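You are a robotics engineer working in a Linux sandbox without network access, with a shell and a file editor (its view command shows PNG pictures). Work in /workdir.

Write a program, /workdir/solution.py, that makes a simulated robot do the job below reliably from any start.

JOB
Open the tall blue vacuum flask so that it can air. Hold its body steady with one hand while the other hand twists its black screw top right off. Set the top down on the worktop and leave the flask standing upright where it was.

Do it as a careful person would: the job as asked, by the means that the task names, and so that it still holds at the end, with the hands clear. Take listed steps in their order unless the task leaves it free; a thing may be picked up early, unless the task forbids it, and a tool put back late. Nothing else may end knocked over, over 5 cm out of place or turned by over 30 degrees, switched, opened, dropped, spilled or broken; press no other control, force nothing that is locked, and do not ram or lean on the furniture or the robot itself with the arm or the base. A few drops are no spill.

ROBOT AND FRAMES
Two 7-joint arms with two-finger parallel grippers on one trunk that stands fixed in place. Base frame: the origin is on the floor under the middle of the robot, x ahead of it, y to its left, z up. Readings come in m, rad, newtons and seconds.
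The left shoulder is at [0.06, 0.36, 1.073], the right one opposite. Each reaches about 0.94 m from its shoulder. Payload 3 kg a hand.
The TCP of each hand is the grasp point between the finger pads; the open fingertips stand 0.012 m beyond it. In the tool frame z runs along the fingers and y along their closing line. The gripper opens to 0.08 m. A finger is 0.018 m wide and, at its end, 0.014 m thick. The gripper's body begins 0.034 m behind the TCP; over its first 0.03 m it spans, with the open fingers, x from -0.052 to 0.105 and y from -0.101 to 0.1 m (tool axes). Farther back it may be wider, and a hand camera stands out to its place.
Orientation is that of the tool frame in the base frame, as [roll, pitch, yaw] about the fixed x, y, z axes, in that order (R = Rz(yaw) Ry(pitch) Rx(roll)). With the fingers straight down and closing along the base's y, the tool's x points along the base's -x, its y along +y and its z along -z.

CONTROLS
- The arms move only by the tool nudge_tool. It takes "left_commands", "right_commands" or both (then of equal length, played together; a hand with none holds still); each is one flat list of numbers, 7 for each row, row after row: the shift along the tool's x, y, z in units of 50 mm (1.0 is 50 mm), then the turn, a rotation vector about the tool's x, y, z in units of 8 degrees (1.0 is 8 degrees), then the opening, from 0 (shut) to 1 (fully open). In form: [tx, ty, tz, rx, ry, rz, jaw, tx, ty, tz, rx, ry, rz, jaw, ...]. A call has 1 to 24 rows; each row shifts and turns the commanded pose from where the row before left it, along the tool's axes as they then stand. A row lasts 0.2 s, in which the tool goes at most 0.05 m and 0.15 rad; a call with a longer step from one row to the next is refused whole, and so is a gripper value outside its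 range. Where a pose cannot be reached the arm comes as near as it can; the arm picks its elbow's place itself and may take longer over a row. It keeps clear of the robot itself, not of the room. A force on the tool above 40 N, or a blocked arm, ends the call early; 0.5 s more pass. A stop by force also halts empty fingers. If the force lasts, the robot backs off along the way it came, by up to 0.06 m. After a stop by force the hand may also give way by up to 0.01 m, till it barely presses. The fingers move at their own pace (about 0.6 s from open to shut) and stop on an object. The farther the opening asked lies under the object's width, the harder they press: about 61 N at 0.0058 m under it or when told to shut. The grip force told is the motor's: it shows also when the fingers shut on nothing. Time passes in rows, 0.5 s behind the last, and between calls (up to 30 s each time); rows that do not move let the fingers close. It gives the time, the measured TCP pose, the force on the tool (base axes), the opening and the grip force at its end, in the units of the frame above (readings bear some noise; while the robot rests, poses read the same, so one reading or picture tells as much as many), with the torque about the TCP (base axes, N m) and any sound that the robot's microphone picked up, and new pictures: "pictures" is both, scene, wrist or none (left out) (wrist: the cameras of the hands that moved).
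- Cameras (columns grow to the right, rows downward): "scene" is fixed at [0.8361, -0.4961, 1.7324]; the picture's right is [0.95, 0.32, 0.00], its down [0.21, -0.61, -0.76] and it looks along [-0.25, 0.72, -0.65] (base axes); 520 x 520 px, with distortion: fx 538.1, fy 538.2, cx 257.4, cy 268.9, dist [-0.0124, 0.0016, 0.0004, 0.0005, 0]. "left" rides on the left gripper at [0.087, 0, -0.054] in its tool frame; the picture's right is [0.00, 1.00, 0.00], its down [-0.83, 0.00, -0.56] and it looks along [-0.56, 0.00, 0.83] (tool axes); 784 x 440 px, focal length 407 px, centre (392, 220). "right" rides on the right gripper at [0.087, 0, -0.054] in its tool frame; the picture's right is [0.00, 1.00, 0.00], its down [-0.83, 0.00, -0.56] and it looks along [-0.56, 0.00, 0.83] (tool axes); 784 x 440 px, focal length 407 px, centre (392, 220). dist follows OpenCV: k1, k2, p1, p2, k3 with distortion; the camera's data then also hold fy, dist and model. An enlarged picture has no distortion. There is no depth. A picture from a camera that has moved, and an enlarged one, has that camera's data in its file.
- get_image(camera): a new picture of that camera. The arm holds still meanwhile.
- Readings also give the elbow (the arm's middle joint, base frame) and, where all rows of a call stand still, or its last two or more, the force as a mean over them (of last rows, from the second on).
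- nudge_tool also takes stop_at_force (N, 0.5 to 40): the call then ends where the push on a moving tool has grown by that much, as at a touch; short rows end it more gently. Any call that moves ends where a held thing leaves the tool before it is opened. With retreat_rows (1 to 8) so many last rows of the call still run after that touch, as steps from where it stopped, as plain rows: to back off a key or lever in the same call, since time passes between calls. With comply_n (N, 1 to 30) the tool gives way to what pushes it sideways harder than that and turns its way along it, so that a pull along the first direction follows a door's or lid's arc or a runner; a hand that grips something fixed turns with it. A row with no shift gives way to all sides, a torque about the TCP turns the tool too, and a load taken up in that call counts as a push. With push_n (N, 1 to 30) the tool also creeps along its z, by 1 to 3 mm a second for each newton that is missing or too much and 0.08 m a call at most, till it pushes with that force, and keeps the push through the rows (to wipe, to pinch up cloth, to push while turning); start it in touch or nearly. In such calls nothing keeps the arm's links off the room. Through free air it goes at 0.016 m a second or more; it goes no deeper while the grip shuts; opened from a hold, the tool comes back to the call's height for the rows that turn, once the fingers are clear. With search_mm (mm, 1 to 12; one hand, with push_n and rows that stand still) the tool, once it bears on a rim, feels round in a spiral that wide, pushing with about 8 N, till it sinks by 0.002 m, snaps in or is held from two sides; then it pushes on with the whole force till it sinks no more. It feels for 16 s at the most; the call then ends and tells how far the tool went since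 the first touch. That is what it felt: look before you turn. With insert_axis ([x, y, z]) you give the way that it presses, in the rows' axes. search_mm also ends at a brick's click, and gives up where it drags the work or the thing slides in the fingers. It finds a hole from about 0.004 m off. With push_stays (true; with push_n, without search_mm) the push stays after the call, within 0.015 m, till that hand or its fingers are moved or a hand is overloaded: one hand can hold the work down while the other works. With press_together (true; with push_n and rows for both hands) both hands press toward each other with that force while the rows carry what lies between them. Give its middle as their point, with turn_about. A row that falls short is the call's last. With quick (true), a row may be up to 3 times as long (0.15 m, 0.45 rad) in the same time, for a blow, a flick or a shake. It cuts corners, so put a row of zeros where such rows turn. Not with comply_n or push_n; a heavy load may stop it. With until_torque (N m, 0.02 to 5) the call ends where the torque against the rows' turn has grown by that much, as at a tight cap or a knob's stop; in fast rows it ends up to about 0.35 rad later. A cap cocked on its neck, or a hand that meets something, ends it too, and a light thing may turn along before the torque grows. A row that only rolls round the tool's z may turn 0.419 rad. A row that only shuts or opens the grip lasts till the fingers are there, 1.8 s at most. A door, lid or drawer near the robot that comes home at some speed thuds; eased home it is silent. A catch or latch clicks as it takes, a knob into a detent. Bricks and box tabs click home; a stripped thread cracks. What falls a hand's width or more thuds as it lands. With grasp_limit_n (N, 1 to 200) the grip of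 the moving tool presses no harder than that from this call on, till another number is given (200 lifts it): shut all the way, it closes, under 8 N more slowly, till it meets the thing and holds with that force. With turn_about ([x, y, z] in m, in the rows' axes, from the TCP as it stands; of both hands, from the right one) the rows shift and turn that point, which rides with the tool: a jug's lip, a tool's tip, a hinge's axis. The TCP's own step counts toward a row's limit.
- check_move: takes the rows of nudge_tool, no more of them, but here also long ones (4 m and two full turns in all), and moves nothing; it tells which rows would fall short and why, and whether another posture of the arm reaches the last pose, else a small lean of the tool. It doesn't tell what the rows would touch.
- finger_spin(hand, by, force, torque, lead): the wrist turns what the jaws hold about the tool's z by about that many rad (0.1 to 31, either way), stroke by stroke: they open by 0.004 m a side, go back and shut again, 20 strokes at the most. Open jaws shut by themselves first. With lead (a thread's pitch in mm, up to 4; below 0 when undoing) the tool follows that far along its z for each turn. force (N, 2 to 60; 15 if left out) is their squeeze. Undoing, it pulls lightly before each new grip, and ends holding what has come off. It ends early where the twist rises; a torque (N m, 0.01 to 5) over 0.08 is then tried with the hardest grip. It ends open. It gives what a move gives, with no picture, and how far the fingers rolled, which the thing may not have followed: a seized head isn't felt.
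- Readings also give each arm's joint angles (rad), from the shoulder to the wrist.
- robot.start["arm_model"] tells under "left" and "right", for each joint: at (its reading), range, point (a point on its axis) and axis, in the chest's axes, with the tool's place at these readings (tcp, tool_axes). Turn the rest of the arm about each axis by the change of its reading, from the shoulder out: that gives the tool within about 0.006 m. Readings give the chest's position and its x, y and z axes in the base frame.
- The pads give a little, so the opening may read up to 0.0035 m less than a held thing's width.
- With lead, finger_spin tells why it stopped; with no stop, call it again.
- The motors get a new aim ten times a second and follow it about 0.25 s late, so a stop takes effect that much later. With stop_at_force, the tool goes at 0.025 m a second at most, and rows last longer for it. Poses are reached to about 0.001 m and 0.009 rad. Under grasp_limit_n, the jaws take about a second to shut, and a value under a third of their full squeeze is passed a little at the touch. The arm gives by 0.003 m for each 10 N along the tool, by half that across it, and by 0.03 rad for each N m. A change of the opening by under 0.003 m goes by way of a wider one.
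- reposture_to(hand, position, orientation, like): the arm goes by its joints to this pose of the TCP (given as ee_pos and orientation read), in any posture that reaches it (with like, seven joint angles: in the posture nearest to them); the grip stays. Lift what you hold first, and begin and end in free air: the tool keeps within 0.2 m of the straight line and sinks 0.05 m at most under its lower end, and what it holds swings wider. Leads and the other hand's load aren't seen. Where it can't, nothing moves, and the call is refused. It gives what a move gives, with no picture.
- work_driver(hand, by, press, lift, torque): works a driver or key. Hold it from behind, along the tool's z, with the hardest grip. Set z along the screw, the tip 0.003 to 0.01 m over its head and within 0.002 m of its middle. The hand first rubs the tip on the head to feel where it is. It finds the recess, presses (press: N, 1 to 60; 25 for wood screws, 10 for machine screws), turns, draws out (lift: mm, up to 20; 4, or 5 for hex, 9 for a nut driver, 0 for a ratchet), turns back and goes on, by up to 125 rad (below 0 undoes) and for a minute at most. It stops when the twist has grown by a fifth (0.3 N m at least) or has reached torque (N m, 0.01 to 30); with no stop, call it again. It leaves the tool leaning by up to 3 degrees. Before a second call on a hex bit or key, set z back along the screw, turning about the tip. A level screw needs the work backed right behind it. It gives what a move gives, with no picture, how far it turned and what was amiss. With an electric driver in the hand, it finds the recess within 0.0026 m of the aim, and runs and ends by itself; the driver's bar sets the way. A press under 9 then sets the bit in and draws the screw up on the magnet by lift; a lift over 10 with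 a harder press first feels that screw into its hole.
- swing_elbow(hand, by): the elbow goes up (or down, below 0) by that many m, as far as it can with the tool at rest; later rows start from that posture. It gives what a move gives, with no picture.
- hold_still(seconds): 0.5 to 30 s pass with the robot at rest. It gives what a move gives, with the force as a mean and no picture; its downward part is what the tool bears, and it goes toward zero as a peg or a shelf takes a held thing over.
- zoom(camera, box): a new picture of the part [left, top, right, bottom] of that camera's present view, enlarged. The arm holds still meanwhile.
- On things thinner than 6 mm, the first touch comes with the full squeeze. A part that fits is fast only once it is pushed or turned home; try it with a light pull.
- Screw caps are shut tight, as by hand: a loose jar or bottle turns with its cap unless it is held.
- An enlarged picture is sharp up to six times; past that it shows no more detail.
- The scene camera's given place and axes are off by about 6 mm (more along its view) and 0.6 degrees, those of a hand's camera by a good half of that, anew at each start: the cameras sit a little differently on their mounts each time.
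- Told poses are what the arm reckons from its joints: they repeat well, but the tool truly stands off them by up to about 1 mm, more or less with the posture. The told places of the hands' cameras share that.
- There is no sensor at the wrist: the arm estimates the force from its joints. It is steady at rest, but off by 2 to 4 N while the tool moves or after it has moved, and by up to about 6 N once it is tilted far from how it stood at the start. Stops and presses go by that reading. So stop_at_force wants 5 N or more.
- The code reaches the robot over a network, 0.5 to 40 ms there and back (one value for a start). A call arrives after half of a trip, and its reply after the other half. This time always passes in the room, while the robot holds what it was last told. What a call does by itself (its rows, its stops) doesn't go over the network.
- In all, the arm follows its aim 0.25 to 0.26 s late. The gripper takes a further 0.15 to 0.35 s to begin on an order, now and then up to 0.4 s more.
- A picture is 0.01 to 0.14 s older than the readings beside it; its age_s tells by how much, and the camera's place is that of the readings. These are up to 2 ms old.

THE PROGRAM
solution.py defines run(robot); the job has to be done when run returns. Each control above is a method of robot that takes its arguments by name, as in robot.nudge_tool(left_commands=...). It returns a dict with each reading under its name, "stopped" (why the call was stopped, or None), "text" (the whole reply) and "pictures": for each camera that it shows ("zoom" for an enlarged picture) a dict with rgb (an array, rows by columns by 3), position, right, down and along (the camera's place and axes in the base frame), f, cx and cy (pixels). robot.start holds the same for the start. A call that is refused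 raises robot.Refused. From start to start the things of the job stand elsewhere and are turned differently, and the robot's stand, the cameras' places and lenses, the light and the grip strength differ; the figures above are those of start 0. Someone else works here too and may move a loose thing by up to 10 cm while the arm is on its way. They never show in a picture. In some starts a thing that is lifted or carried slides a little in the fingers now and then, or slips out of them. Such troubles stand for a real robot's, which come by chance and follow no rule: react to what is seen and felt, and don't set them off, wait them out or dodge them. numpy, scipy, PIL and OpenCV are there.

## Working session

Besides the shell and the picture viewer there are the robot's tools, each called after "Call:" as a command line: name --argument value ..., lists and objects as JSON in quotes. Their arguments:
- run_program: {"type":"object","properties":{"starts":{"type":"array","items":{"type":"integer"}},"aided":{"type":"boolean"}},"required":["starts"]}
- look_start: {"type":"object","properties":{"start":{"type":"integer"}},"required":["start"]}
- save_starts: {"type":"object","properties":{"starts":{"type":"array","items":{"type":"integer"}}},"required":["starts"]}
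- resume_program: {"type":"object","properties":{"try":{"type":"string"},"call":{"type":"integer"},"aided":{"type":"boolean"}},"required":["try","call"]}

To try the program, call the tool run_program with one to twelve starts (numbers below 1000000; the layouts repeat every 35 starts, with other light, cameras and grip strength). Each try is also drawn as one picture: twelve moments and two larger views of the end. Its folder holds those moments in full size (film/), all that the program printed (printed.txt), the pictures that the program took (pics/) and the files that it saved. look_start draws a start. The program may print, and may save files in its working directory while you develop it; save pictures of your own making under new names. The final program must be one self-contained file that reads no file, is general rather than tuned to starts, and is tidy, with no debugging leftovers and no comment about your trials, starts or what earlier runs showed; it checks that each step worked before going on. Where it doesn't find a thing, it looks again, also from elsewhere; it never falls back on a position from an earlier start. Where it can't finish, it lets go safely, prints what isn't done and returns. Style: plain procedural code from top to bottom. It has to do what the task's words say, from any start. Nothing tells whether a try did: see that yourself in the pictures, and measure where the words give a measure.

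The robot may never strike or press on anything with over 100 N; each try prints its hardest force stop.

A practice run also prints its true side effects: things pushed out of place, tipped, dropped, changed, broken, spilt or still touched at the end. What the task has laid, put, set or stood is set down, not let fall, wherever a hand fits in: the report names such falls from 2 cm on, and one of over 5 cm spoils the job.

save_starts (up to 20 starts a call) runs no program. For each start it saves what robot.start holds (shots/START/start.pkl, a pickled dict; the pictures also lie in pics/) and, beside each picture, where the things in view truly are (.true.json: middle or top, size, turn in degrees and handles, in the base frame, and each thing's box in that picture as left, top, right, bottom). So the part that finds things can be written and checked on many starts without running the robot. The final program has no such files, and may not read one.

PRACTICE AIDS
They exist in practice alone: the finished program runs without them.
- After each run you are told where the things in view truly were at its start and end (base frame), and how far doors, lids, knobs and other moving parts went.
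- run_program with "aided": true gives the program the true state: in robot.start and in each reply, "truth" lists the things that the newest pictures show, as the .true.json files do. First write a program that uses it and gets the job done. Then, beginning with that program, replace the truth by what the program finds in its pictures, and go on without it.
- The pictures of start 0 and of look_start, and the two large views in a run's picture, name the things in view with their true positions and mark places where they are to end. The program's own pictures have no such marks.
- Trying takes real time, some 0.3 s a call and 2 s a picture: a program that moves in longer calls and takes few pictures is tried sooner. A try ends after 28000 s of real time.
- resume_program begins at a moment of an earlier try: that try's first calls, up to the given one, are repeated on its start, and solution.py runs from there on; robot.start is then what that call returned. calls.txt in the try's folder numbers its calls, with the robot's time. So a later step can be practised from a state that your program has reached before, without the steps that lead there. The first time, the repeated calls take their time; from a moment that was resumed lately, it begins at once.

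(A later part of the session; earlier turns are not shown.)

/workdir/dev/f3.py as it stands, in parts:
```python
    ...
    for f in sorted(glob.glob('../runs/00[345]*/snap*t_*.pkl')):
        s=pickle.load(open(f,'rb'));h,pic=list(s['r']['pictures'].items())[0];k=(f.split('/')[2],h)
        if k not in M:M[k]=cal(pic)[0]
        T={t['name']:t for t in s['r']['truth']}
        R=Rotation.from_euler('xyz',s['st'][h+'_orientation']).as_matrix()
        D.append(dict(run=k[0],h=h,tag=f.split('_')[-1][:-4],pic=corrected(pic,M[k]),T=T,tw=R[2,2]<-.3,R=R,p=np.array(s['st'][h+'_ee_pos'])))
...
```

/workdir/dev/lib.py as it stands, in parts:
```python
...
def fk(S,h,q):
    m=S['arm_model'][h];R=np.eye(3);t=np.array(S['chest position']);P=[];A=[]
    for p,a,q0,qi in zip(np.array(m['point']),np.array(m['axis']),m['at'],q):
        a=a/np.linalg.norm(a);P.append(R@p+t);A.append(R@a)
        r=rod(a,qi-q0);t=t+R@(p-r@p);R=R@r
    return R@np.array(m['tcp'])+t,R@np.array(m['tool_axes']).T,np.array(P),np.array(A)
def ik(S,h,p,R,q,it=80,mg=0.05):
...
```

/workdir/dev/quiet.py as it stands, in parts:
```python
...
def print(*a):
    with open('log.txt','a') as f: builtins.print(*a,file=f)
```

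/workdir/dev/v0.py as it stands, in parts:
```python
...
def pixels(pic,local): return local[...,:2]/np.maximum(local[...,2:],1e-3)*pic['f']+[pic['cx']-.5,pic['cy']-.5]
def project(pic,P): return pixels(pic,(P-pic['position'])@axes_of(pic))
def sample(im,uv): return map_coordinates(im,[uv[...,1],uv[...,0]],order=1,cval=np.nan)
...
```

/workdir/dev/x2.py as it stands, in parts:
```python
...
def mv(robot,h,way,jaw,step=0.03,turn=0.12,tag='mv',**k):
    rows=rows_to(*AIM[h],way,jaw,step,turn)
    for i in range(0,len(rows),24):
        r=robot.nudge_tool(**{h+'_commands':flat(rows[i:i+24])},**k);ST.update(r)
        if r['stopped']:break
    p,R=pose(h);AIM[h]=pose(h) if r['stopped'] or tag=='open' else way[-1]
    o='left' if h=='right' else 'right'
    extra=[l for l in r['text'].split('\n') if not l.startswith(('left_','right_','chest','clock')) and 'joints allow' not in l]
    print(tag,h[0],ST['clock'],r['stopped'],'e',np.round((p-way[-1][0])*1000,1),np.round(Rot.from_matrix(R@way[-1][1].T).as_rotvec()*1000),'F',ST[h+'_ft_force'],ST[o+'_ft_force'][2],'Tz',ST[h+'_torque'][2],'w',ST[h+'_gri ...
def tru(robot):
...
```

```bash
cd /workdir; cat > dev/main.py <<'E'
"""Unscrew the black top of the blue vacuum flask and stand it on the worktop.

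The farther hand holds the body from the side. The nearer hand grips the top at a slant and
swings round the flask's axis, stroke by stroke, until a light pull finds the top free.
The flask is barely narrower than the open jaws, so each grip is lined up with the hand's own
camera, whose mount is first measured against the finger pads in its picture.
"""
from types import SimpleNamespace

import cv2
import numpy as np
from scipy.ndimage import distance_transform_edt, map_coordinates
from scipy.optimize import least_squares
from scipy.spatial.transform import Rotation

UP = np.array([0.0, 0.0, 1.0])
SIDE = {"left": 1, "right": -1}
OTHER = {"left": "right", "right": "left"}
OPEN, SHUT = 1.0, 0.0

# Sizes in metres. A profile lists (radius, height) from the foot of the flask or rim of the top.
WORKTOP = 0.9
RADIUS = 0.0378
BODY_PROFILE = [(RADIUS, 0.012), (RADIUS, 0.192)]
TOP_PROFILE = [(0.037, 0.0), (0.037, 0.01), (0.0346, 0.0575), (0.034, 0.0608),
               (0.0321, 0.0635), (0.0294, 0.0654), (0.0261, 0.066)]
TOP_HEIGHT = 0.066
TOP_SEAT = 0.199
NECK_HEIGHT = 0.253
HOLD_HEIGHT = 0.085
RISE_PER_DEGREE = 0.004 / 360

# Outline of one open finger pad in a hand camera's axes (right, down, along).
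PAD = np.array([[50.8, 29.8, 98.5], [40.0, 29.8, 98.5], [40.0, 32.6, 101.1], [40.0, 34.1, 99.9],
                [40.0, 36.8, 104.1], [40.0, 39.5, 105.5], [40.0, 43.0, 105.0], [40.0, 45.6, 102.3],
                [40.0, 45.2, 96.7], [40.0, 48.2, 98.3], [40.0, 51.7, 93.2], [48.1, 51.9, 93.2],
                [48.7, 37.8, 84.0], [49.7, 37.6, 84.0]]) / 1000

# Joint angles near which elbow, wrist and camera all stay above the hand.
HOLD_POSTURE = [0.25, 0.9, 0.3, 1.2, 2.05, 0.7, 0.6]
TWIST_POSTURE = [0.4, 0.4, 0.0, 1.6, -0.5, 0.6, -2.4]


class Unfinished(Exception):
    """A step could not be done."""


# ---------------------------------------------------------------- moving

def measured(bot, hand):
    """The tool's pose as (position, rotation matrix)."""
    return (np.array(bot.now[hand + "_ee_pos"]),
            Rotation.from_euler("xyz", bot.now[hand + "_orientation"]).as_matrix())


def backed(pose, back, up=0.0):
    """The pose drawn back along the fingers and raised."""
    return pose[0] - back * pose[1][:, 2] + up * UP, pose[1]


def tool_axes(heading, pitch):
    """Fingers along a heading and pitched down (degrees), closing level, camera on top."""
    turn = Rotation.from_euler("ZY", [heading, pitch], degrees=True).as_matrix()
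    return turn @ np.array([[0.0, 0.0, 1.0], [0.0, -1.0, 0.0], [1.0, 0.0, 0.0]])


def from_shoulder(bot, hand, place):
    """Level distance and bearing (degrees) of a place from a shoulder."""
    start = bot.robot.start
    way = place - np.add(start["chest position"], start["arm_model"][hand]["point"][0])
    return np.hypot(way[..., 0], way[..., 1]), np.degrees(np.arctan2(way[..., 1], way[..., 0]))


def rows_through(bot, hand, poses, step, turn):
    """Rows that lead from the commanded pose through the given ones."""
    here, axes = bot.aim[hand]
    rows = []
    for there, wanted in poses:
        spin = Rotation.from_matrix(axes.T @ wanted).as_rotvec()
        count = int(max(np.linalg.norm(there - here) / step, np.linalg.norm(spin) / turn)) + 1
        for _ in range(count):
            shift = axes.T @ (there - here) / count
            rows.append([*(shift / 0.05), *(spin / count / np.radians(8)), bot.jaw[hand]])
            axes = axes @ Rotation.from_rotvec(spin / count).as_matrix()
        here = there
    return np.array(rows)


def move(bot, hand, poses, step=0.03, turn=0.1, **options):
    """Go through the poses; returns why the robot stopped early, or None."""
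    rows = rows_through(bot, hand, poses, step, turn)
    for first in range(0, len(rows), 24):
        commands = {hand + "_commands": rows[first:first + 24].ravel().tolist()}
        bot.now.update(bot.robot.nudge_tool(**commands, **options))
        if bot.now["stopped"]:
            bot.aim[hand] = measured(bot, hand)
            return bot.now["stopped"]
    bot.aim[hand] = poses[-1]
    return None


def go(bot, hand, poses, step=0.03, within=0.004, **options):
    """Move through free air and make sure that the tool has arrived."""
    for _ in range(3):
        stop = move(bot, hand, poses, step, **options)
        if stop:
            raise Unfinished(stop)
        miss = np.linalg.norm(measured(bot, hand)[0] - poses[-1][0])
        if miss < within:
            return
        bot.aim[hand], poses = measured(bot, hand), poses[-1:]
    if miss > 0.004:
        raise Unfinished(f"the {hand} hand falls short by {miss:.3f} m")


def reaches(bot, hand, poses):
    """Whether the arm can follow the poses from where it is."""
    rows = rows_through(bot, hand, poses, 0.1, 0.3)
    reply = bot.robot.check_move(**{hand + "_commands": rows.ravel().tolist()})
    return "would fall short" not in reply["text"]


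def set_jaw(bot, hand, jaw):
    """Open or shut the fingers; returns their opening."""
    bot.jaw[hand] = jaw
    move(bot, hand, [bot.aim[hand]])
    if jaw == OPEN:
        bot.aim[hand] = measured(bot, hand)
        if bot.now[hand + "_gripper_width"] < 0.079:
            bot.now.update(bot.robot.hold_still(seconds=1.0))
    return bot.now[hand + "_gripper_width"]


def holds(bot, hand):
    """Whether the fingers are shut on something as wide as the flask or its top."""
    return bot.jaw[hand] == SHUT and 0.064 < bot.now[hand + "_gripper_width"] < 0.078


def solve_joints(bot, hand, pose, joints):
    """Joint angles near the given ones for a pose, and by how much they miss it."""
    model = bot.robot.start["arm_model"][hand]
    low, high = (np.array(model["range"]) + [0.05, -0.05]).T
    low[3] = 0.55
    for _ in range(80):
        turn, shift = np.eye(3), np.array(bot.robot.start["chest position"])
        points, axes = [], []
        for point, axis, angle in zip(np.array(model["point"]), np.array(model["axis"]),
                                      np.subtract(joints, model["at"])):
            points.append(turn @ point + shift)
            axes.append(turn @ axis)
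            turn = turn @ cv2.Rodrigues(axis * angle)[0]
            shift = points[-1] - turn @ point
        tcp = turn @ model["tcp"] + shift
        spin = Rotation.from_matrix(pose[1] @ model["tool_axes"] @ turn.T).as_rotvec()
        miss = np.r_[pose[0] - tcp, 0.3 * spin]
        if np.linalg.norm(miss) < 2e-4:
            break
        jacobian = np.vstack([np.cross(axes, tcp - points).T, 0.3 * np.transpose(axes)])
        change = jacobian.T @ np.linalg.solve(jacobian @ jacobian.T + 1e-4 * np.eye(6), miss)
        joints = np.clip(joints + change * min(1, 0.3 / np.abs(change).max()), low, high)
    return joints, np.linalg.norm(miss)


def reposture(bot, hand, pose, joints):
    """Swing the arm to a pose in free air, in the posture nearest to the joint angles."""
    bot.now.update(bot.robot.reposture_to(
        hand=hand, position=pose[0].tolist(), like=[float(angle) for angle in joints],
        orientation=Rotation.from_matrix(pose[1]).as_euler("xyz").tolist()))
    bot.aim[hand] = measured(bot, hand)
    if bot.now["stopped"]:
        raise Unfinished(bot.now["stopped"])
    bot.aim[hand] = pose


def stand_ready(bot, hand, grip, ready, joints):
    """Bring the hand to the ready pose in a posture from which it can go on to the grip."""
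    for pose in (grip, ((grip[0] + ready[0]) / 2, ready[1]), ready):
        joints, _ = solve_joints(bot, hand, pose, joints)
    reposture(bot, hand, ready, joints)


# ---------------------------------------------------------------- seeing

def camera_axes(picture):
    return np.array([picture["right"], picture["down"], picture["along"]]).T


def pixels(picture, local):
    """Pixel places of points given in the camera's axes."""
    flat = local[..., :2] / np.maximum(local[..., 2:], 1e-3)
    return flat * picture["f"] + [picture["cx"] - 0.5, picture["cy"] - 0.5]


def project(picture, points):
    return pixels(picture, (points - picture["position"]) @ camera_axes(picture))


def sample(image, places):
    """Image values at pixel places; NaN outside the picture."""
    return map_coordinates(image, [places[..., 1], places[..., 0]], order=1, cval=np.nan)


def colours(picture):
    """Smoothed red, green and blue planes; NaN where the hand's own fingers hide the view."""
    rgb = cv2.GaussianBlur(picture["rgb"].astype(np.float32), (0, 0), 0.9)
    for finger in picture.get("fingers", []):
        cv2.fillConvexPoly(rgb, finger, (np.nan,) * 3)
    return np.moveaxis(rgb, 2, 0)


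def darkness(picture):
    return -np.log(colours(picture).mean(axis=0) + 60)


def blueness(picture):
    red, _, blue = colours(picture)
    return (blue - red) / (blue + red + 15)


def along_outline(picture, corners, gap):
    """Points every few pixels along a polygon in the camera's axes, with outward normals."""
    places = pixels(picture, corners)
    sides = np.roll(places, -1, axis=0) - places
    lengths = np.linalg.norm(sides, axis=1) + 1e-9
    starts = np.r_[0, np.cumsum(lengths)]
    stops = np.linspace(0, starts[-1], int(np.clip(starts[-1] / gap, 20, 600)) + 2)[1:-1]
    side = np.searchsorted(starts, stops) - 1
    part = ((stops - starts[side]) / lengths[side])[:, None]
    first, second = corners[side], np.roll(corners, -1, axis=0)[side]
    part = part * first[:, 2:] / (part * first[:, 2:] + (1 - part) * second[:, 2:])
    sense = np.sign(cv2.contourArea(places.astype(np.float32), True))
    return first + part * (second - first), sense * sides[side, ::-1] * [1, -1] / lengths[side, None]


def measure_mount(picture):
    """Shift and roll of the open finger pads from where the told camera would see them."""
    image = darkness(picture)
    pads = [along_outline(picture, PAD * [side, 1, 1], 4) for side in (-1, 1)]
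    points, normals = (np.vstack(part) for part in zip(*pads))
    mount = np.zeros(4)
    for step, shifts, rolls, width in ((0.001, 10, 0, 4), (0.0004, 3, 2, 2), (0.0001, 3, 2, 1)):
        span = np.arange(-shifts, shifts + 1) * step
        roll = np.arange(-rolls, rolls + 1) * step * 15
        trials = mount + np.stack(np.meshgrid(span, span, 2 * span, roll), -1).reshape(-1, 1, 4)
        places = pixels(picture, points + trials[..., :3] + trials[..., 3:] * np.cross(UP, points))
        contrast = sample(image, places - width * normals) - sample(image, places + width * normals)
        scores = np.nan_to_num(np.tanh(contrast / 0.4)).mean(axis=1)
        mount = trials[scores.argmax(), 0]
    return scores.max(), mount


def look(bot, camera, calibrate=False):
    """A new picture; a hand camera's place is corrected for its mount."""
    picture = bot.robot.get_image(camera=camera)["pictures"][camera]
    if camera == "scene":
        return picture
    if calibrate:
        bot.mount[camera] = max(bot.mount[camera], measure_mount(picture), key=lambda m: m[0])
    mount = bot.mount[camera][1]
    axes = camera_axes(picture) @ Rotation.from_rotvec(-mount[3] * UP).as_matrix()
    finger = np.array([[0.037, 0.028, 0.099], [0.057, 0.028, 0.099], [0.09, 0.07, 0.099],
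                       [0.036, 0.07, 0.099]])
    fingers = [pixels(picture, finger * [side, 1, 1] + mount[:3]).astype(np.int32)
               for side in (-1, 1)]
    return dict(picture, position=picture["position"] - axes @ mount[:3], right=axes[:, 0],
                down=axes[:, 1], along=axes[:, 2], fingers=fingers)


def solid(profile):
    """Points on an upright solid of revolution."""
    angles = np.linspace(0, 2 * np.pi, 90, endpoint=False)
    return np.array([(r * np.cos(a), r * np.sin(a), z) for r, z in profile for a in angles])


def silhouette(picture, points, gap=5):
    """Points on the outline of a convex solid, with outward normals in the picture."""
    local = (points - picture["position"]) @ camera_axes(picture)
    hull = cv2.convexHull(pixels(picture, local).astype(np.float32), returnPoints=False)[:, 0]
    outline, normals = along_outline(picture, local[hull], gap)
    return outline @ np.linalg.inv(camera_axes(picture)) + picture["position"], normals


def fit_outline(picture, image, shape, place, contrast, height_doubt, band=(-1.0, 1.0)):
    """Shift a solid until its outline, within a band of heights, lies on falling edges.

    Returns its place and the share of the visible outline that then lies on an edge.
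    """
    height = place[2]
    for reach in (25, 10, 4, 3):
        outline, normals = silhouette(picture, shape + place)
        places, outline = project(picture, outline), outline - place
        offsets = np.arange(-reach - 1.5, reach + 1.6, 0.5)
        across = sample(image, places[:, None] + offsets[:, None] * normals[:, None])
        fall = np.nan_to_num(across[:, :-6] - across[:, 6:])
        edges = places + offsets[3:-3][fall.argmax(axis=1), None] * normals
        seen = (np.isfinite(sample(image, places))
                & (outline[:, 2] > band[0]) & (outline[:, 2] < band[1]))
        used = seen & (fall.max(axis=1) > contrast)
        if used.sum() < 10:
            return place, 0.0

        def misses(trial):
            gaps = (project(picture, outline[used] + trial) - edges[used]) * normals[used]
            return np.r_[gaps.sum(axis=1), np.full(20, (trial[2] - height) / height_doubt)]

        best = least_squares(misses, place, loss="cauchy", f_scale=max(1, reach / 5),
                             x_scale=0.001, bounds=(place - 0.03, place + 0.03))
        place = best.x
    return place, np.sum(np.abs(best.fun[:-20]) < 1.5) / seen.sum()


def fit_body(picture, foot):
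    """The middle of the flask's foot, refined from a nearby guess; None if it is not there."""
    ceiling = min(BODY_PROFILE[1][1], picture["position"][2] - WORKTOP)
    shape = solid([BODY_PROFILE[0], (RADIUS, ceiling)])
    place, share = fit_outline(picture, blueness(picture), shape, foot, 0.04, 0.0003,
                               (0.02, ceiling - 0.005))
    return np.r_[place[:2], WORKTOP] if share > 0.65 else None


def fit_top(picture, rim):
    """The middle of the upright top's rim, refined from a guess; None if it is not there."""
    place, share = fit_outline(picture, darkness(picture), solid(TOP_PROFILE), rim, 0.06, 0.02)
    return place if share > 0.5 else None


def mean_seen(values, least):
    """Mean of each row's visible values; NaN where fewer than that share is visible."""
    count = np.isfinite(values).sum(axis=1)
    return np.nansum(values, axis=1) / np.where(count > least * values.shape[1], count, np.nan)


def worktop_grid(step):
    """Points all over the plane of the worktop in front of the robot."""
    x, y = np.meshgrid(np.arange(0.45, 1.2, step), np.arange(-0.7, 0.7, step), indexing="ij")
    return np.stack([x, y, np.full_like(x, WORKTOP)], axis=-1)


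def search_flask(picture):
    """Where a blue column of the flask's size stands on the worktop; None if none shows."""
    feet = worktop_grid(0.005).reshape(-1, 3)
    toward = (picture["position"] - feet) * [1, 1, 0]
    toward /= np.linalg.norm(toward, axis=1, keepdims=True) + 1e-9
    image = blueness(picture)
    image = np.clip((image - np.nanmedian(image) - 0.1) / 0.25, 0, 1)

    def blue_share(angles, radius, heights, least):
        ways = [np.cos(a) * toward + np.sin(a) * np.cross(UP, toward) for a in np.radians(angles)]
        points = np.stack([feet + radius * way + z * UP for way in ways for z in heights], axis=1)
        return mean_seen(sample(image, project(picture, points)), least)

    heights = np.linspace(0.02, 0.188, 7)
    inside = np.nan_to_num(blue_share((-55, 0, 55), RADIUS, heights, 0.25))
    beside = np.nan_to_num(blue_share((-90, 90), 1.2 * RADIUS, heights, 0.25), nan=1.0)
    ends = np.nan_to_num(blue_share((-30, 0, 30), RADIUS, (0.0, 0.206, 0.215), 0.0))
    scores = inside - beside - 0.3 * ends
    return feet[scores.argmax()] if scores.max() > 0.75 else None


def find_flask(bot, cameras):
    """The flask's rough place; if no camera shows it, the hands look from elsewhere."""
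    for outward in (0.0, 0.12, -0.17):
        for camera in cameras:
            if outward and camera != "scene":
                here, axes = bot.aim[camera]
                move(bot, camera, [(here + [-0.04, outward * SIDE[camera], 0.05], axes)])
            foot = search_flask(look(bot, camera))
            if foot is not None:
                return foot
    raise Unfinished("the flask is nowhere to be seen")


def worktop_room(picture, foot):
    """Grid points of the worktop and how far each lies from anything but bare worktop."""
    grid = worktop_grid(0.0025)
    red, green, blue = (np.log(sample(plane, project(picture, grid)) + 15)
                        for plane in colours(picture))
    seen = np.isfinite(green)
    around = seen & (np.abs(grid[..., 0] - foot[0]) < 0.04) & (np.abs(grid[..., 1] - foot[1]) < 0.3)
    if not around.any():
        return grid, np.zeros(seen.shape)
    warm, tint, light = (np.nan_to_num(plane - np.median(plane[around]))
                         for plane in (red - blue, green - (red + blue) / 2, green))
    level = np.clip(128 + 80 * light, 0, 255).astype(np.uint8)
    detail = (level - cv2.medianBlur(level, 21).astype(float)) / 80
    bare = (seen & (np.abs(cv2.GaussianBlur(warm, (0, 0), 2.5)) < 0.11)
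            & (np.abs(cv2.GaussianBlur(tint, (0, 0), 2.5)) < 0.06)
            & (np.abs(cv2.GaussianBlur(detail, (0, 0), 0.8)) < 0.3) & (light > -0.7))
    return grid, distance_transform_edt(np.pad(bare, 1))[1:-1, 1:-1] * 0.0025


# ---------------------------------------------------------------- grips

def body_grip(bot, hand, foot):
    """A level grip on the body, coming from the hand's own side, with the palm just clear."""
    distance, bearing = from_shoulder(bot, hand, foot)
    axes = tool_axes(bearing + SIDE[hand] * np.interp(distance, [0.75, 0.92], [35, 22]), 2)
    return foot + HOLD_HEIGHT * UP - 0.007 * axes[:, 2], axes


def plan_strokes(bot, hand, foot):
    """The steepest pitch that the reach allows, and the headings of a stroke (degrees)."""
    distance, bearing = from_shoulder(bot, hand, foot)
    inward = np.interp(distance, [0.87, 0.93], [42, 28])
    first, last = sorted([bearing - SIDE[hand] * 16, bearing + SIDE[hand] * inward])
    return SimpleNamespace(first=first, last=last, middle=(first + last) / 2,
                           pitch=np.interp(distance, [0.66, 0.8, 0.88, 0.92], [72, 56, 37, 27]))


def top_grip(rim, heading, pitch):
    """A slanted grip on the upright top, as deep as its edge lets the palm come."""
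    short = np.interp(pitch, [27, 35, 70], [0.008, 0.007, 0.001])
    depth = np.interp(pitch, [35, 70], [0.012, 0.017])
    return (rim + (TOP_HEIGHT - depth) * UP - short * tool_axes(heading, 0)[:, 2],
            tool_axes(heading, pitch))


def swing(rim, first, last, pitch, rise=0.0, back=0.0):
    """Poses that carry the grip round the top's axis while it rises."""
    parts = np.linspace(0, 1, int(abs(last - first) / 5) + 2)
    return [backed(top_grip(rim, first + part * (last - first), pitch), back, part * rise)
            for part in parts]


# ---------------------------------------------------------------- steps of the job

def take_up_places(bot, job):
    """Give each hand its part and bring both near the flask, looking at it."""
    twister = min(SIDE, key=lambda hand: from_shoulder(bot, hand, job.foot)[0])
    if job.twister and from_shoulder(bot, job.twister, job.foot)[0] < 0.89:
        twister = job.twister
    if job.twister not in (None, twister):
        for hand in (job.twister, job.holder):
            reposture(bot, hand, bot.home[hand], bot.robot.start[hand + "_joint angles"])
    job.twister, job.holder = twister, OTHER[twister]
    plan = plan_strokes(bot, twister, job.foot)
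    top = top_grip(job.foot + TOP_SEAT * UP, plan.middle, plan.pitch)
    body = body_grip(bot, job.holder, job.foot)
    above = backed(top, 0.15, 0.15 * (1 - np.sin(np.radians(plan.pitch))))
    places = [(twister, top, above, TWIST_POSTURE),
              (job.holder, body, backed(body, 0.22, 0.13), HOLD_POSTURE)]
    try:
        stand_ready(bot, *places[0])
    except bot.robot.Refused:
        places.reverse()
        stand_ready(bot, *places[0])
    stand_ready(bot, *places[1])


def close_in_on_body(bot, hand, foot):
    """Step up to the flask, looking at each step, and grip it; returns its place or None."""
    for back, step in ((0.15, 0.03), (0.09, 0.02), (0.05, 0.015), (0.0, 0.01)):
        grip = body_grip(bot, hand, foot)
        lined_up = [backed(grip, 0.045)] if back == 0 else []
        go(bot, hand, lined_up + [backed(grip, back)], step, 0.0012 if back < 0.06 else 0.004)
        found = fit_body(look(bot, hand), foot)
        if found is None or np.linalg.norm(found - foot) > 0.004 + 0.15 * back:
            break
        foot = found
    else:
        set_jaw(bot, hand, SHUT)
        if holds(bot, hand):
            return foot
        set_jaw(bot, hand, OPEN)
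    go(bot, hand, [backed(grip, 0.16), backed(grip, 0.22, 0.1)], 0.02)
    return None


def hold_flask(bot, job):
    """Find the flask and grip its body; begin again if it has been moved meanwhile."""
    job.foot = find_flask(bot, ["scene", "left", "right"])
    for _ in range(6):
        take_up_places(bot, job)
        picture = look(bot, job.holder, calibrate=True)
        foot = search_flask(picture)
        if foot is not None and np.linalg.norm(foot - job.foot) < 0.04:
            foot = close_in_on_body(bot, job.holder, foot)
            if foot is not None:
                job.foot, job.rim = foot, foot + TOP_SEAT * UP
                job.plan = plan_strokes(bot, job.twister, foot)
                return
        job.foot = find_flask(bot, [job.holder, "scene", job.twister])
    raise Unfinished("the flask's body could not be gripped")


def choose_spots(bot, job):
    """Bare places for the top on the twisting hand's side of the flask, best first."""
    hand, plan = job.twister, job.plan
    grip = top_grip(job.foot + TOP_SEAT * UP, plan.middle, plan.pitch)
    above = backed(grip, 0.15, 0.03)
    for aside in (0.1, 0.2, 0.0):
        go(bot, hand, [(above[0] + [0, SIDE[hand] * aside, 0], above[1])])
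        grid, room = worktop_room(look(bot, hand, calibrate=True), job.foot)
        ahead, beside = grid[..., 0] - job.foot[0], SIDE[hand] * (grid[..., 1] - job.foot[1])
        reach = 0.67 + 0.225 * np.cos(np.radians(plan.pitch - 23))
        fit = ((room > 0.06) & (beside > 0.18) & (beside < 0.33) & (np.abs(ahead) < 0.12)
               & (from_shoulder(bot, hand, grid)[0] < reach))
        merit = np.minimum(room, 0.12) - 0.3 * np.hypot(ahead - 0.02, beside - 0.19)
        spots = []
        while fit.any() and len(spots) < 3:
            spots.append(grid[fit][merit[fit].argmax()])
            fit &= np.linalg.norm(grid - spots[-1], axis=-1) > 0.07
        if spots:
            go(bot, hand, [above])
            return spots
    raise Unfinished("there is no bare place for the top")


def locate_top(bot, job):
    """Look at the top on the flask's neck; returns whether it is there."""
    plan = job.plan
    for heading, back in ((plan.middle, 0.1), (plan.middle + 15, 0.14), (plan.middle - 15, 0.08)):
        go(bot, job.twister, [backed(top_grip(job.rim, heading, plan.pitch), back, 0.02)])
        rim = fit_top(look(bot, job.twister), job.rim)
        if rim is not None and np.linalg.norm(rim - job.rim) < 0.02:
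            job.rim = rim
            return True
    return False


def trim_strokes(bot, job):
    """Shorten the stroke at either end until the arm can follow it."""
    plan = job.plan
    for end in ("first", "last"):
        for heading in np.linspace(getattr(plan, end), plan.middle, 7):
            setattr(plan, end, heading)
            beyond = heading + 0.1 * (heading - plan.middle)
            if reaches(bot, job.twister, swing(job.rim, plan.middle, beyond, plan.pitch, 0.012)):
                break
    if plan.last - plan.first < 15:
        raise Unfinished("the top is too far away to be turned")


def grip_top(bot, job, coming_from):
    """Swing the open hand to the start of a stroke, line it up on the top and shut it."""
    hand, plan = job.twister, job.plan
    go(bot, hand, swing(job.rim, coming_from, plan.first, plan.pitch, back=0.045), 0.015, 0.0012)
    for back in (0.06, 0.08, None):
        rim = fit_top(look(bot, hand), job.rim)
        if rim is not None and np.linalg.norm(rim - job.rim) < 0.01:
            break
        if back is None:
            raise Unfinished("the top was lost from sight")
        go(bot, hand, [backed(top_grip(job.rim, plan.first, plan.pitch), back)])
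    job.rim = rim
    grip = top_grip(rim, plan.first, plan.pitch)
    go(bot, hand, [backed(grip, 0.04), grip], 0.01, 0.002)
    set_jaw(bot, hand, SHUT)
    if not holds(bot, hand):
        raise Unfinished("the fingers missed the top")


def unscrew_top(bot, job):
    """Turn the top anticlockwise until a light pull lifts it, then raise it clear of the neck."""
    hand, plan = job.twister, job.plan
    heading, stroke = plan.middle, plan.last - plan.first
    for _ in range(int(4 * 360 / stroke)):
        grip_top(bot, job, heading)
        heading = plan.last
        poses = swing(job.rim, plan.first, plan.last, plan.pitch, stroke * RISE_PER_DEGREE)
        stop = move(bot, hand, poses + poses[-1:])
        if not holds(bot, job.holder):
            raise Unfinished("the flask's body left the holding hand")
        if not holds(bot, hand):
            return
        if stop:
            raise Unfinished(stop)
        job.rim = job.rim + stroke * RISE_PER_DEGREE * UP
        height, force = measured(bot, hand)[0][2], bot.now[hand + "_ft_force"][2]
        move(bot, hand, [backed(poses[-1], 0, 0.005)] * 3, 0.002)
        if measured(bot, hand)[0][2] > height + 0.0033 and bot.now[hand + "_ft_force"][2] > force - 6:
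            rise = WORKTOP + NECK_HEIGHT + 0.015 - job.rim[2]
            lift = swing(job.rim + 0.015 * UP, plan.last, plan.middle, plan.pitch, rise)
            if not move(bot, hand, lift, 0.008, stop_at_force=10) or not holds(bot, hand):
                return
        move(bot, hand, poses[-1:], 0.005)
        set_jaw(bot, hand, OPEN)
    raise Unfinished("the top does not come off")


def set_top_down(bot, job):
    """Lower the top onto a bare spot and let go; returns False if it left the fingers before."""
    hand, plan = job.twister, job.plan
    carry_height = bot.aim[hand][0][2]
    for spot in job.spots:
        down = top_grip(spot, plan.middle, plan.pitch)
        over = backed(down, 0, carry_height - down[0][2])
        if not holds(bot, hand):
            return False
        stop = move(bot, hand, [over, backed(down, 0, 0.04)])
        touched = not stop and move(bot, hand, [backed(down, 0, -0.01)], 0.0025, stop_at_force=6)
        if not holds(bot, hand):
            return False
        if touched and measured(bot, hand)[0][2] < down[0][2] + 0.02:
            set_jaw(bot, hand, OPEN)
            go(bot, hand, [backed(bot.aim[hand], 0.04), backed(bot.aim[hand], 0.11, 0.02)], 0.012)
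            job.rim = spot
            return True
        move(bot, hand, [backed(bot.aim[hand], 0, carry_height - bot.aim[hand][0][2])])
    raise Unfinished("the top found no footing on the worktop")


def release_flask(bot, job):
    """Open the holding hand and draw it straight back."""
    set_jaw(bot, job.holder, OPEN)
    grip = bot.aim[job.holder]
    go(bot, job.holder, [backed(grip, 0.05)], 0.01)
    go(bot, job.holder, [backed(grip, 0.1), backed(grip, 0.22, 0.15)])


def run(robot):
    bot = SimpleNamespace(robot=robot, now=dict(robot.start), jaw=dict.fromkeys(SIDE, OPEN))
    bot.home = {hand: measured(bot, hand) for hand in SIDE}
    bot.aim = dict(bot.home)
    bot.mount = {hand: measure_mount(robot.start["pictures"][hand]) for hand in SIDE}
    job = SimpleNamespace(twister=None, holder=None)
    try:
        hold_flask(bot, job)
        job.spots = choose_spots(bot, job)
        for _ in range(4):
            if not locate_top(bot, job):
                raise Unfinished("the top is not on the flask")
            trim_strokes(bot, job)
            unscrew_top(bot, job)
            if set_top_down(bot, job):
                break
            print("slipped")
            set_jaw(bot, job.twister, OPEN)
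        print(fit_top(look(bot, job.twister), job.rim))
        go(bot, job.twister, [backed(bot.aim[job.twister], 0.05, 0.1)])
        release_flask(bot, job)
    except (Unfinished, robot.Refused) as why:
        print("Not done:", why)
E
cat > dev/t1.py <<'E'
import main as M, pickle, json, numpy as np, time, cv2, glob
np.set_printoptions(precision=1,suppress=True,linewidth=190)
from types import SimpleNamespace as NS
def corr(pic,cam,mount=None):
    b=NS(robot=NS(get_image=lambda camera:{'pictures':{camera:pic}}),mount={cam:mount or (M.measure_mount(pic) if cam!='scene' else None)})
    return M.look(b,cam)
if __name__=='__main__':
  for i in range(35):
    S=pickle.load(open(f'../shots/{i}/start.pkl','rb'));T={}
    for c in ('left','right','scene'):
        for t in json.load(open(f'../shots/{i}/pics/000_{c}.true.json'))['things']: T[t['name']]=t
    t=np.array(T['vacuum flask']['centre'][:2]);o=[];t0=time.time()
    for c in ('scene','left','right'):
        f=M.search_flask(corr(S['pictures'][c],c));o.append(None if f is None else (f[:2]-t)*1000)
    print(i,*o,round(time.time()-t0,1))
E
cd dev; python3 t1.py
cat > t2.py <<'E'
from t1 import *
from scipy.spatial.transform import Rotation
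Mo={};ims=[];E={}
for f in sorted(glob.glob('../runs/00[345]*/snap*t_*.pkl')):
    s=pickle.load(open(f,'rb'));h,pic=list(s['r']['pictures'].items())[0];k=(f.split('/')[2],h)
    if k not in Mo:Mo[k]=M.measure_mount(pic)
    T={t['name']:t for t in s['r']['truth']};tag=f.split('_')[-1][:-4];pic=corr(pic,h,Mo[k])
    R=Rotation.from_euler('xyz',s['st'][h+'_orientation']).as_matrix();tw=R[2,2]<-.3
    if tag not in('far','pre','near','at'):continue
    t=np.r_[(T.get('flask cup') if tw else T['vacuum flask'])['centre'][:2],1.099 if tw else .9]
    c=(M.fit_top if tw else M.fit_body)(pic,t+[.002,.002,0]);y=R[:,1]
    if c is None: print('fail',f);continue
    e=(c-t)*1000;E.setdefault((tw,f.split('_')[-3],tag),[]).append([e@y,e@np.cross([0,0,1],y),e[2]])
    if not tw and tag=='far':print(k,(M.search_flask(pic)-t)*1000)
    if tw and tag=='far':
        g,room=M.worktop_room(pic,np.r_[t[:2],.9]);uv=M.project(pic,g).astype(np.float32)
        v=cv2.remap(pic['rgb'],uv[...,0],uv[...,1],1);v[room==0,0]=255;v[room>.06,1]+=40;ims.append(v[::-1,::-1,::-1])
for k,v in E.items():print(k,len(v),np.mean(v,0),np.std(v,0))
ims+=[ims[0]*0]*2
cv2.imwrite('a.png',np.vstack([np.hstack(ims[i:i+3]) for i in (0,3,6,9)]))
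E
python3 t2.py
```

```text
0 [-10.   1.] [ 5. -4.] [ 5. -4.] 1.0
1 None [ 4. -2.] [-1.  3.] 0.9
2 [-2.  3.] [ 3. -7.] [ 3. -2.] 0.8
3 [-11. -10.] [4. 0.] [9. 0.] 0.9
4 None [-1. -5.] [4. 5.] 0.9
5 None [-8.  1.] [2. 1.] 0.9
6 None [ 9. -8.] [ 4. -3.] 0.9
7 None [ 3. -3.] [8. 2.] 1.0
8 None [ 6. -4.] [6. 1.] 0.9
9 [ 5. 29.] [ 5. -1.] [5. 4.] 0.9
10 [-8. 11.] [ 2. -9.] [2. 1.] 0.9
11 None [ 2. -6.] [ 7. -1.] 0.9
12 [-10.   4.] [-5. -1.] [-5. -1.] 0.8
13 [ 8. 17.] [-2.  2.] [-2. -3.] 0.9
14 [ -1. -11.] [ 9. -1.] None 0.9
15 [ 1. -7.] [ 1. -2.] [ 1. -2.] 0.9
16 None [11. -7.] [1. 3.] 0.8
17 None [ 2. -8.] [-3.  2.] 0.9
18 [-10.  -3.] [ 5. -3.] [5. 2.] 0.9
19 [9. 1.] [ 4. -4.] [9. 6.] 0.9
20 None [  9. -12.] [9. 3.] 1.0
21 None [ 7. -3.] [7. 2.] 0.9
22 None [-1.  0.] [9. 0.] 0.9
23 [ 2. -2.] [ 7. -7.] [12.  3.] 0.8
24 [-1. -8.] [ 4. -3.] [-6. -3.] 0.8
25 [-13.  -6.] [12. -1.] [ 7. -6.] 0.8
26 [  5. -10.] [0. 0.] [0. 0.] 0.8
27 [0. 7.] [ 5. -3.] [ 0. -3.] 1.0
28 [-9. -5.] [1. 0.] [6. 0.] 1.0
29 [-7. 18.] [-2.  3.] [8. 3.] 1.0
30 [ -1. -12.] [ 4. -7.] [ 4. -2.] 0.9
31 [-2. -6.] [ 3. -6.] [3. 4.] 0.9
32 [-1.  7.] [ 4. -3.] [4. 2.] 0.9
33 None [ 3. -7.] [3. 3.] 0.9
34 [-8.  5.] [ 7. -5.] [2. 0.] 0.9
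('003_start0', 'right') [5. 1. 0.]
('004_start13', 'left') [  3. -13.   0.]
('005_start11', 'left') [  2. -11.   0.]
('005_start16', 'left') [ 6. -7.  0.]
('005_start18', 'right') [5. 7. 0.]
('005_start19', 'right') [4. 6. 0.]
('005_start22', 'left') [ 4. -5.  0.]
('005_start4', 'right') [4. 5. 0.]
('005_start6', 'right') [4. 7. 0.]
('005_start9', 'right') [10.  9.  0.]
(np.True_, '01', 'far') 10 [ 0.2  0.1 -0.8] [0.7 0.9 0.6]
(np.False_, '02', 'far') 10 [0.4 2.4 0. ] [0.9 1.4 0. ]
(np.False_, '03', 'pre') 10 [0.2 0.4 0. ] [0.8 0.8 0. ]
(np.False_, '04', 'near') 10 [ 0.1 -0.2  0. ] [0.8 0.5 0. ]
(np.False_, '05', 'at') 1 [ 1.3 -0.   0. ] [0. 0. 0.]
(np.True_, '07', 'near') 1 [ 1.3 -0.5  1. ] [0. 0. 0.]
(np.True_, '09', 'at') 1 [ 0.4  1.7 -4.6] [0. 0. 0.]
(np.True_, '05', 'near') 9 [ 0.2  0.1 -0.5] [0.6 0.7 0.6]
(np.True_, '06', 'near') 9 [ 0.2 -0.   0.2] [0.5 0.7 0.4]
(np.True_, '07', 'at') 9 [ 0.2  0.1 -1.1] [0.6 0.6 2. ]
```

View /workdir/dev/a.png

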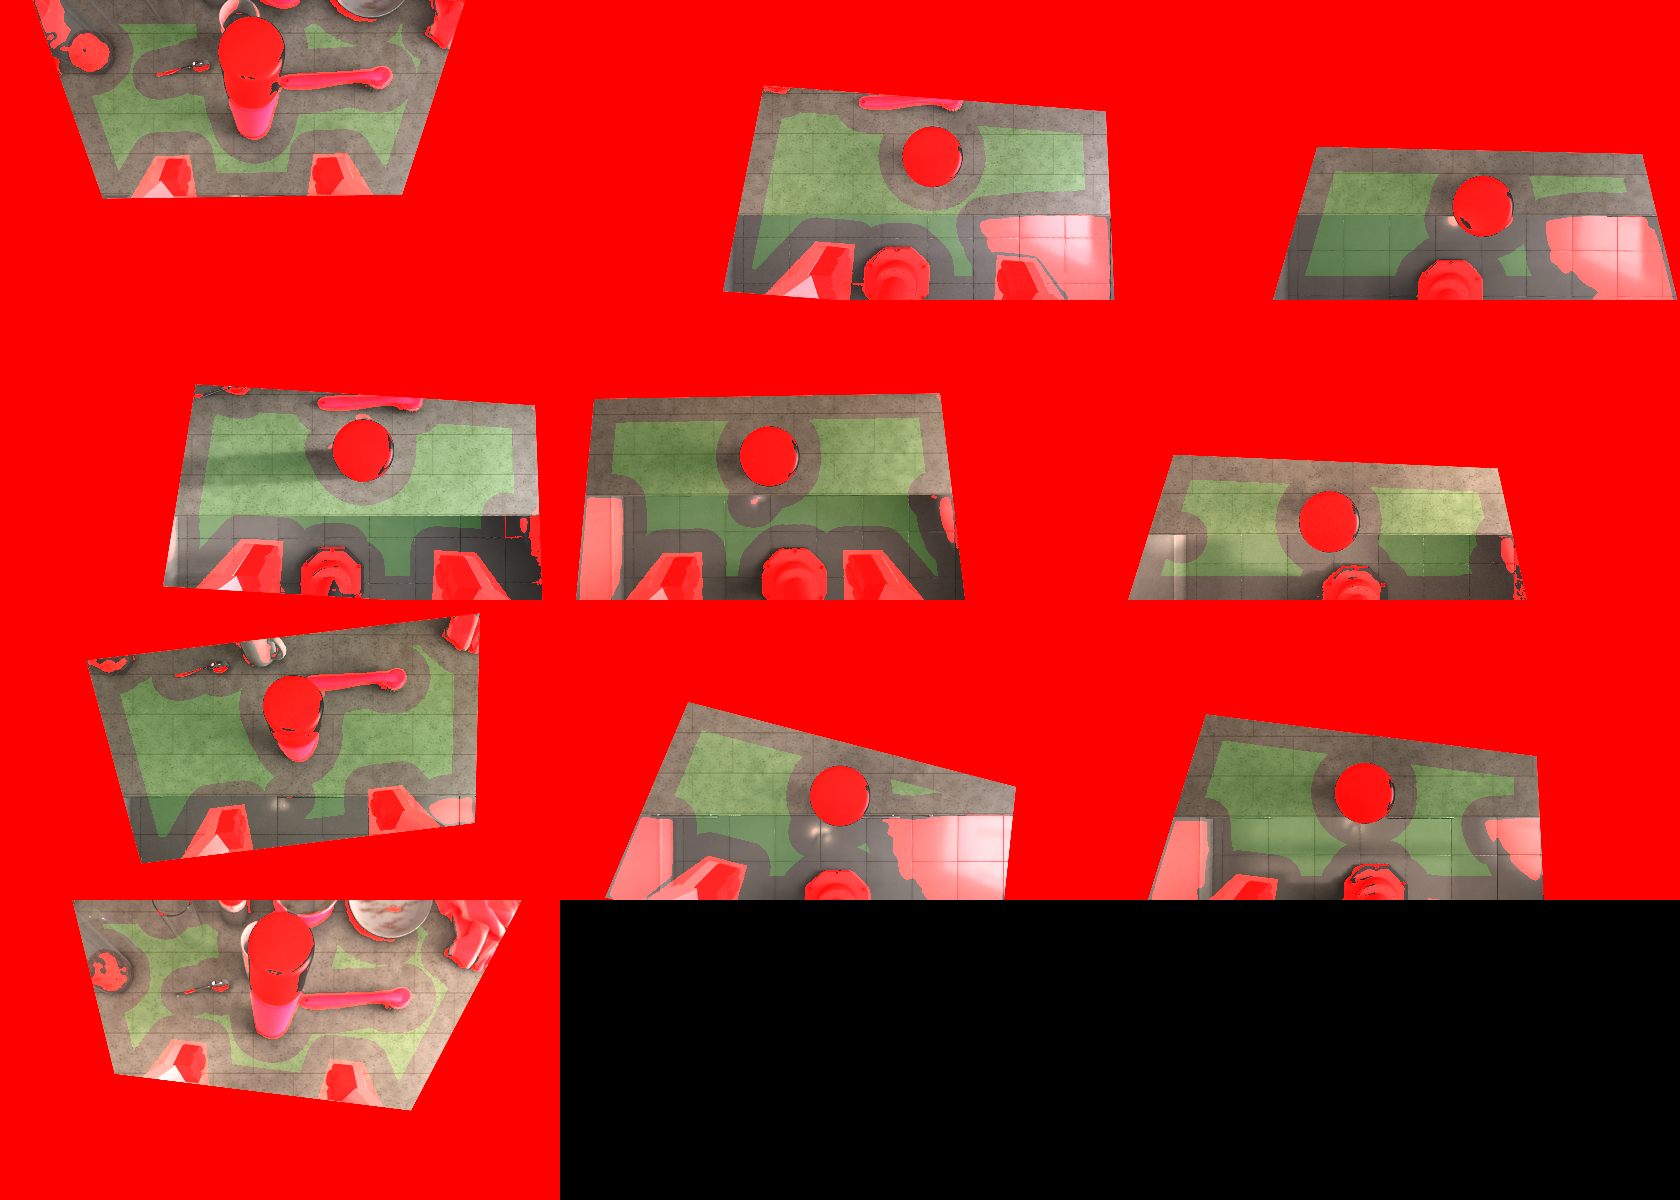

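```bash
cd /workdir/dev; cat > t3.py <<'E'
from t1 import *
ims=[]
for i in (1,5,8,16,20,18,0,22):
    S=pickle.load(open(f'../shots/{i}/start.pkl','rb'));p=S['pictures']['scene'];b=M.blueness(p)
    t=[t for c in ('left','right','scene') for t in json.load(open(f'../shots/{i}/pics/000_{c}.true.json'))['things'] if t['name']=='vacuum flask'][0]['centre']
    u=M.project(p,np.array(t)).astype(int);print(i,round(float(np.median(b)),2),np.round(b[min(u[1],519),u[0]-40:u[0]+41:5]*100))
E
python3 t3.py
```

```text
1 -0.07 [-12. -12.  -8.   1. -12. -15. -16. -15. -11.  -5.  13.  24.  20.  19.  17.   9. -12.]
5 -0.14 [  4.  16.  21.  24.  24.  24.  24.  25.  25.  25.  21.  18.   5. -13. -14. -15. -15.]
8 -0.06 [-12.  -1.  15.  23.  24.  25.  29.  28.  29.  28.  29.  22.   5. -11. -11. -11. -11.]
16 -0.1 [-10.  -9.  -9.  -4.  17.  25.  25.  26.  27.  28.  26.  27.  30.  32.  15.  -9. -10.]
20 -0.12 [-15. -15. -14. -15. -11.   5.  13.  19.  24.  24.  27.  29.  30.  32.  34.  34.  24.]
18 0.09 [ 5. 46. 54. 56. 54. 52. 53. 52. 52. 53. 54. 51. 44.  6.  0.  0. -0.]
0 -0.02 [-8. -7. 29. 46. 48. 49. 47. 48. 49. 49. 46. 39. 11. -9. -8. -8. -9.]
22 -0.09 [-9. 12. 19. 23. 26. 28. 27. 28. 30. 29. 29. 30. 21. -1. -8. -9. -8.]
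```

```bash
cd /workdir/dev; python3 - <<'E'
s=open('main.py').read()
s=s.replace("(image - np.nanmedian(image) - 0.1) / 0.25","(image - np.nanmedian(image) - 0.12) / 0.15")
a=s.index('def worktop_room');b=s.index('# ---------------------------------------------------------------- grips')
s=s[:a]+'''def blur(image, size):
    return cv2.GaussianBlur(image, (0, 0), size)


def worktop_room(pictures):
    """Grid points of the worktop and how far each lies from its edge or from any thing on it.

    Two pictures from different places are laid onto the worktop's plane. Their grain matches
    only where a surface lies in that plane; flat things on it stand out by colour or contrast.
    """
    step = 0.0025
    grid = worktop_grid(step)
    views = np.array([[np.log(sample(plane, project(picture, grid)) + 15)
                       for plane in colours(picture)] for picture in pictures])
    seen = np.isfinite(views).all(axis=(0, 1))
    views = np.where(np.isfinite(views), views, np.nanmedian(views, axis=(2, 3), keepdims=True))
    first, second = (np.tanh((blur(light, 0.7) - blur(light, 2.5)) / 0.02)
                     for light in views.mean(axis=1))
    match = blur(first * second, 5) / blur((first ** 2 + second ** 2) / 2 + 0.02, 5)
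    level = seen & (match > 0.5)
    if not level.any():
        return grid, np.zeros(seen.shape)
    red, green, blue = views[0]
    warm, tint, light = (plane - np.median(plane[level])
                         for plane in (red - blue, green - (red + blue) / 2, green))
    grey = np.clip(128 + 80 * light, 0, 255).astype(np.uint8)
    detail = (grey - cv2.medianBlur(grey, 21).astype(float)) / 80
    bare = (level & (np.abs(blur(warm, 2.5)) < 0.15) & (np.abs(blur(tint, 2.5)) < 0.06)
            & (np.abs(blur(detail, 0.8)) < 0.3))
    return grid, distance_transform_edt(np.pad(bare, 1))[1:-1, 1:-1] * step


'''+s[b:]
old=s[s.index('    grip = top_grip(job.foot + TOP_SEAT * UP, plan.middle, plan.pitch)\n    above = backed(grip, 0.15, 0.03)'):s.index('        ahead, beside = grid')]
s=s.replace(old,'''    over = job.foot + [-0.1, 0.0, 0.37]
    pictures = []
    for shift in ([0.0, 0.15], [-0.04, 0.23], [0.02, 0.28], [0.05, 0.2]):
        go(bot, hand, [(over + [shift[0], SIDE[hand] * shift[1], 0], tool_axes(plan.middle, 45))])
        pictures.append(look(bot, hand, calibrate=True))
        if len(pictures) < 2:
            continue
        grid, room = worktop_room(pictures[-2:])
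''')
s=s.replace("            go(bot, hand, [above])\n","")
s=s.replace('find_flask(bot, ["scene", "left", "right"])','find_flask(bot, ["left", "right", "scene"])')
open('main.py','w').write(s)
E
python3 t1.py | awk '{printf "%s | ",$0}'; cat > wrap.py <<'E'


# ======== development logging
import pickle, inspect, traceback
np.set_printoptions(precision=4, suppress=True, linewidth=200)
def log(*a):
    with open('log.txt', 'a') as f: print(*a, file=f)
def traced(name):
    f = globals()[name]
    def g(*a, **k):
        r = f(*a, **k); log('  =', name, r); return r
    globals()[name] = g
for n in ('fit_outline', 'search_flask', 'measure_mount', 'choose_spots', 'plan_strokes', 'search_top', 'neck_is_bare', 'top_in_hand'):
    if n in globals(): traced(n)
_look = look; CNT = [0]
def look(bot, camera, *a, **k):
    p = _look(bot, camera, *a, **k); CNT[0] += 1
    pickle.dump(dict(p, truth=bot.robot.last.get('truth'), now={k: v for k, v in bot.now.items() if k != 'pictures'}), open(f'look_{CNT[0]:02d}_{camera}_{inspect.stack()[1].function}.pkl', 'wb')); return p
class Spy:
    def __init__(s, r): s.r = r; s.start = r.start; s.Refused = r.Refused; s.n = 0
    def __getattr__(s, name):
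        def call(**k):
            who = '/'.join(f.function for f in inspect.stack(0)[1:5] if f.function not in ('move', 'go', 'run', 'g', 'look', '<module>'))
            s.n += 1
            try: r = getattr(s.r, name)(**k)
            except s.Refused as e: log(s.n, 'REFUSED', name, who, e); raise
            s.last = r
            h = k.get('hand') or ('left' if 'left_commands' in k else 'right')
            if name == 'get_image':
                log(s.n, 'look', k['camera'], who, [(t['centre'], t['yaw'], t['tilt']) for t in r.get('truth') or [] if 'flask' in t['name']])
            elif name == 'check_move': log(s.n, 'check', r['text'])
            else:
                extra = [l for l in r['text'].split('\n') if not l.startswith(('left_', 'right_', 'chest', 'clock')) and 'joints allow' not in l]
                log(s.n, name[:5], h[0], who, r['clock'], r[h + '_ee_pos'], 'F', r[h + '_ft_force'], 'w', r[h + '_gripper_width'], 'q', np.round(r[h + '_joint angles'], 2).tolist(), *extra)
            return r
        return call
_run = run
def run(robot): _run(Spy(robot))
E
cat main.py wrap.py > ../solution.py
```

```text
0 [-10.   1.] [ 5. -4.] [ 5. -4.] 1.0 | 1 None [ 4. -2.] [-6. -2.] 0.9 | 2 [-2. -2.] [ 3. -7.] [ 3. -2.] 0.9 | 3 [-11. -10.] [4. 0.] [4. 0.] 0.9 | 4 None [-1. -5.] [4. 5.] 1.0 | 5 [12.  1.] [-8.  1.] [2. 1.] 0.9 | 6 None [ 4. -3.] [4. 2.] 0.9 | 7 None [3. 2.] [3. 2.] 0.9 | 8 None [ 1. -4.] [1. 1.] 0.9 | 9 [ 5. 19.] [-5.  4.] [ 0. -1.] 1.0 | 10 [-3.  6.] [ 2. -9.] [2. 1.] 0.9 | 11 None [ 2. -1.] [ 2. -1.] 1.0 | 12 [-10.  -1.] [-5. -1.] [-5. -1.] 1.0 | 13 [ 8. 22.] [-2.  2.] [-2. -3.] 1.0 | 14 [ -1. -11.] [ 9. -1.] None 1.0 | 15 [ 1. -7.] [ 6. -2.] [ 1. -2.] 1.1 | 16 [-4.  8.] [ 6. -2.] [1. 3.] 0.9 | 17 None [ 2. -8.] [-3.  2.] 0.9 | 18 [-10.  -3.] [0.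 2.] [5. 2.] 1.0 | 19 [9. 6.] [-1.  1.] [4. 1.] 0.9 | 20 [-11. -22.] [ 4. -7.] [4. 3.] 0.9 | 21 None [ 2. -3.] [2. 2.] 0.8 | 22 [ 9. -5.] [-1.  0.] [9. 0.] 0.9 | 23 [ 2. -2.] [ 2. -7.] [7. 3.] 0.9 | 24 [-1. -8.] [ 4. -3.] [-6. -3.] 0.9 | 25 [-13.  -6.] [12. -1.] [ 7. -6.] 1.0 | 26 [  5. -10.] [0. 0.] [0. 0.] 0.9 | 27 [0. 2.] [ 5. -3.] [-5. -3.] 0.9 | 28 [-9. -5.] [1. 0.] [1. 0.] 1.0 | 29 [-7. 18.] [-2.  3.] [3. 3.] 0.9 | 30 [ -1. -12.] [ 4. -2.] [ 4. -2.] 0.9 | 31 [-2. -6.] [-2. -1.] [3. 4.] 0.9 | 32 [-1.  7.] [ 4. -3.] [4. 2.] 0.9 | 33 None [ 3. -7.] [3. 3.] 0.9 | 34 [-8. 10.] [ 7. -5.] [2. 0.] 0.9 | 
```

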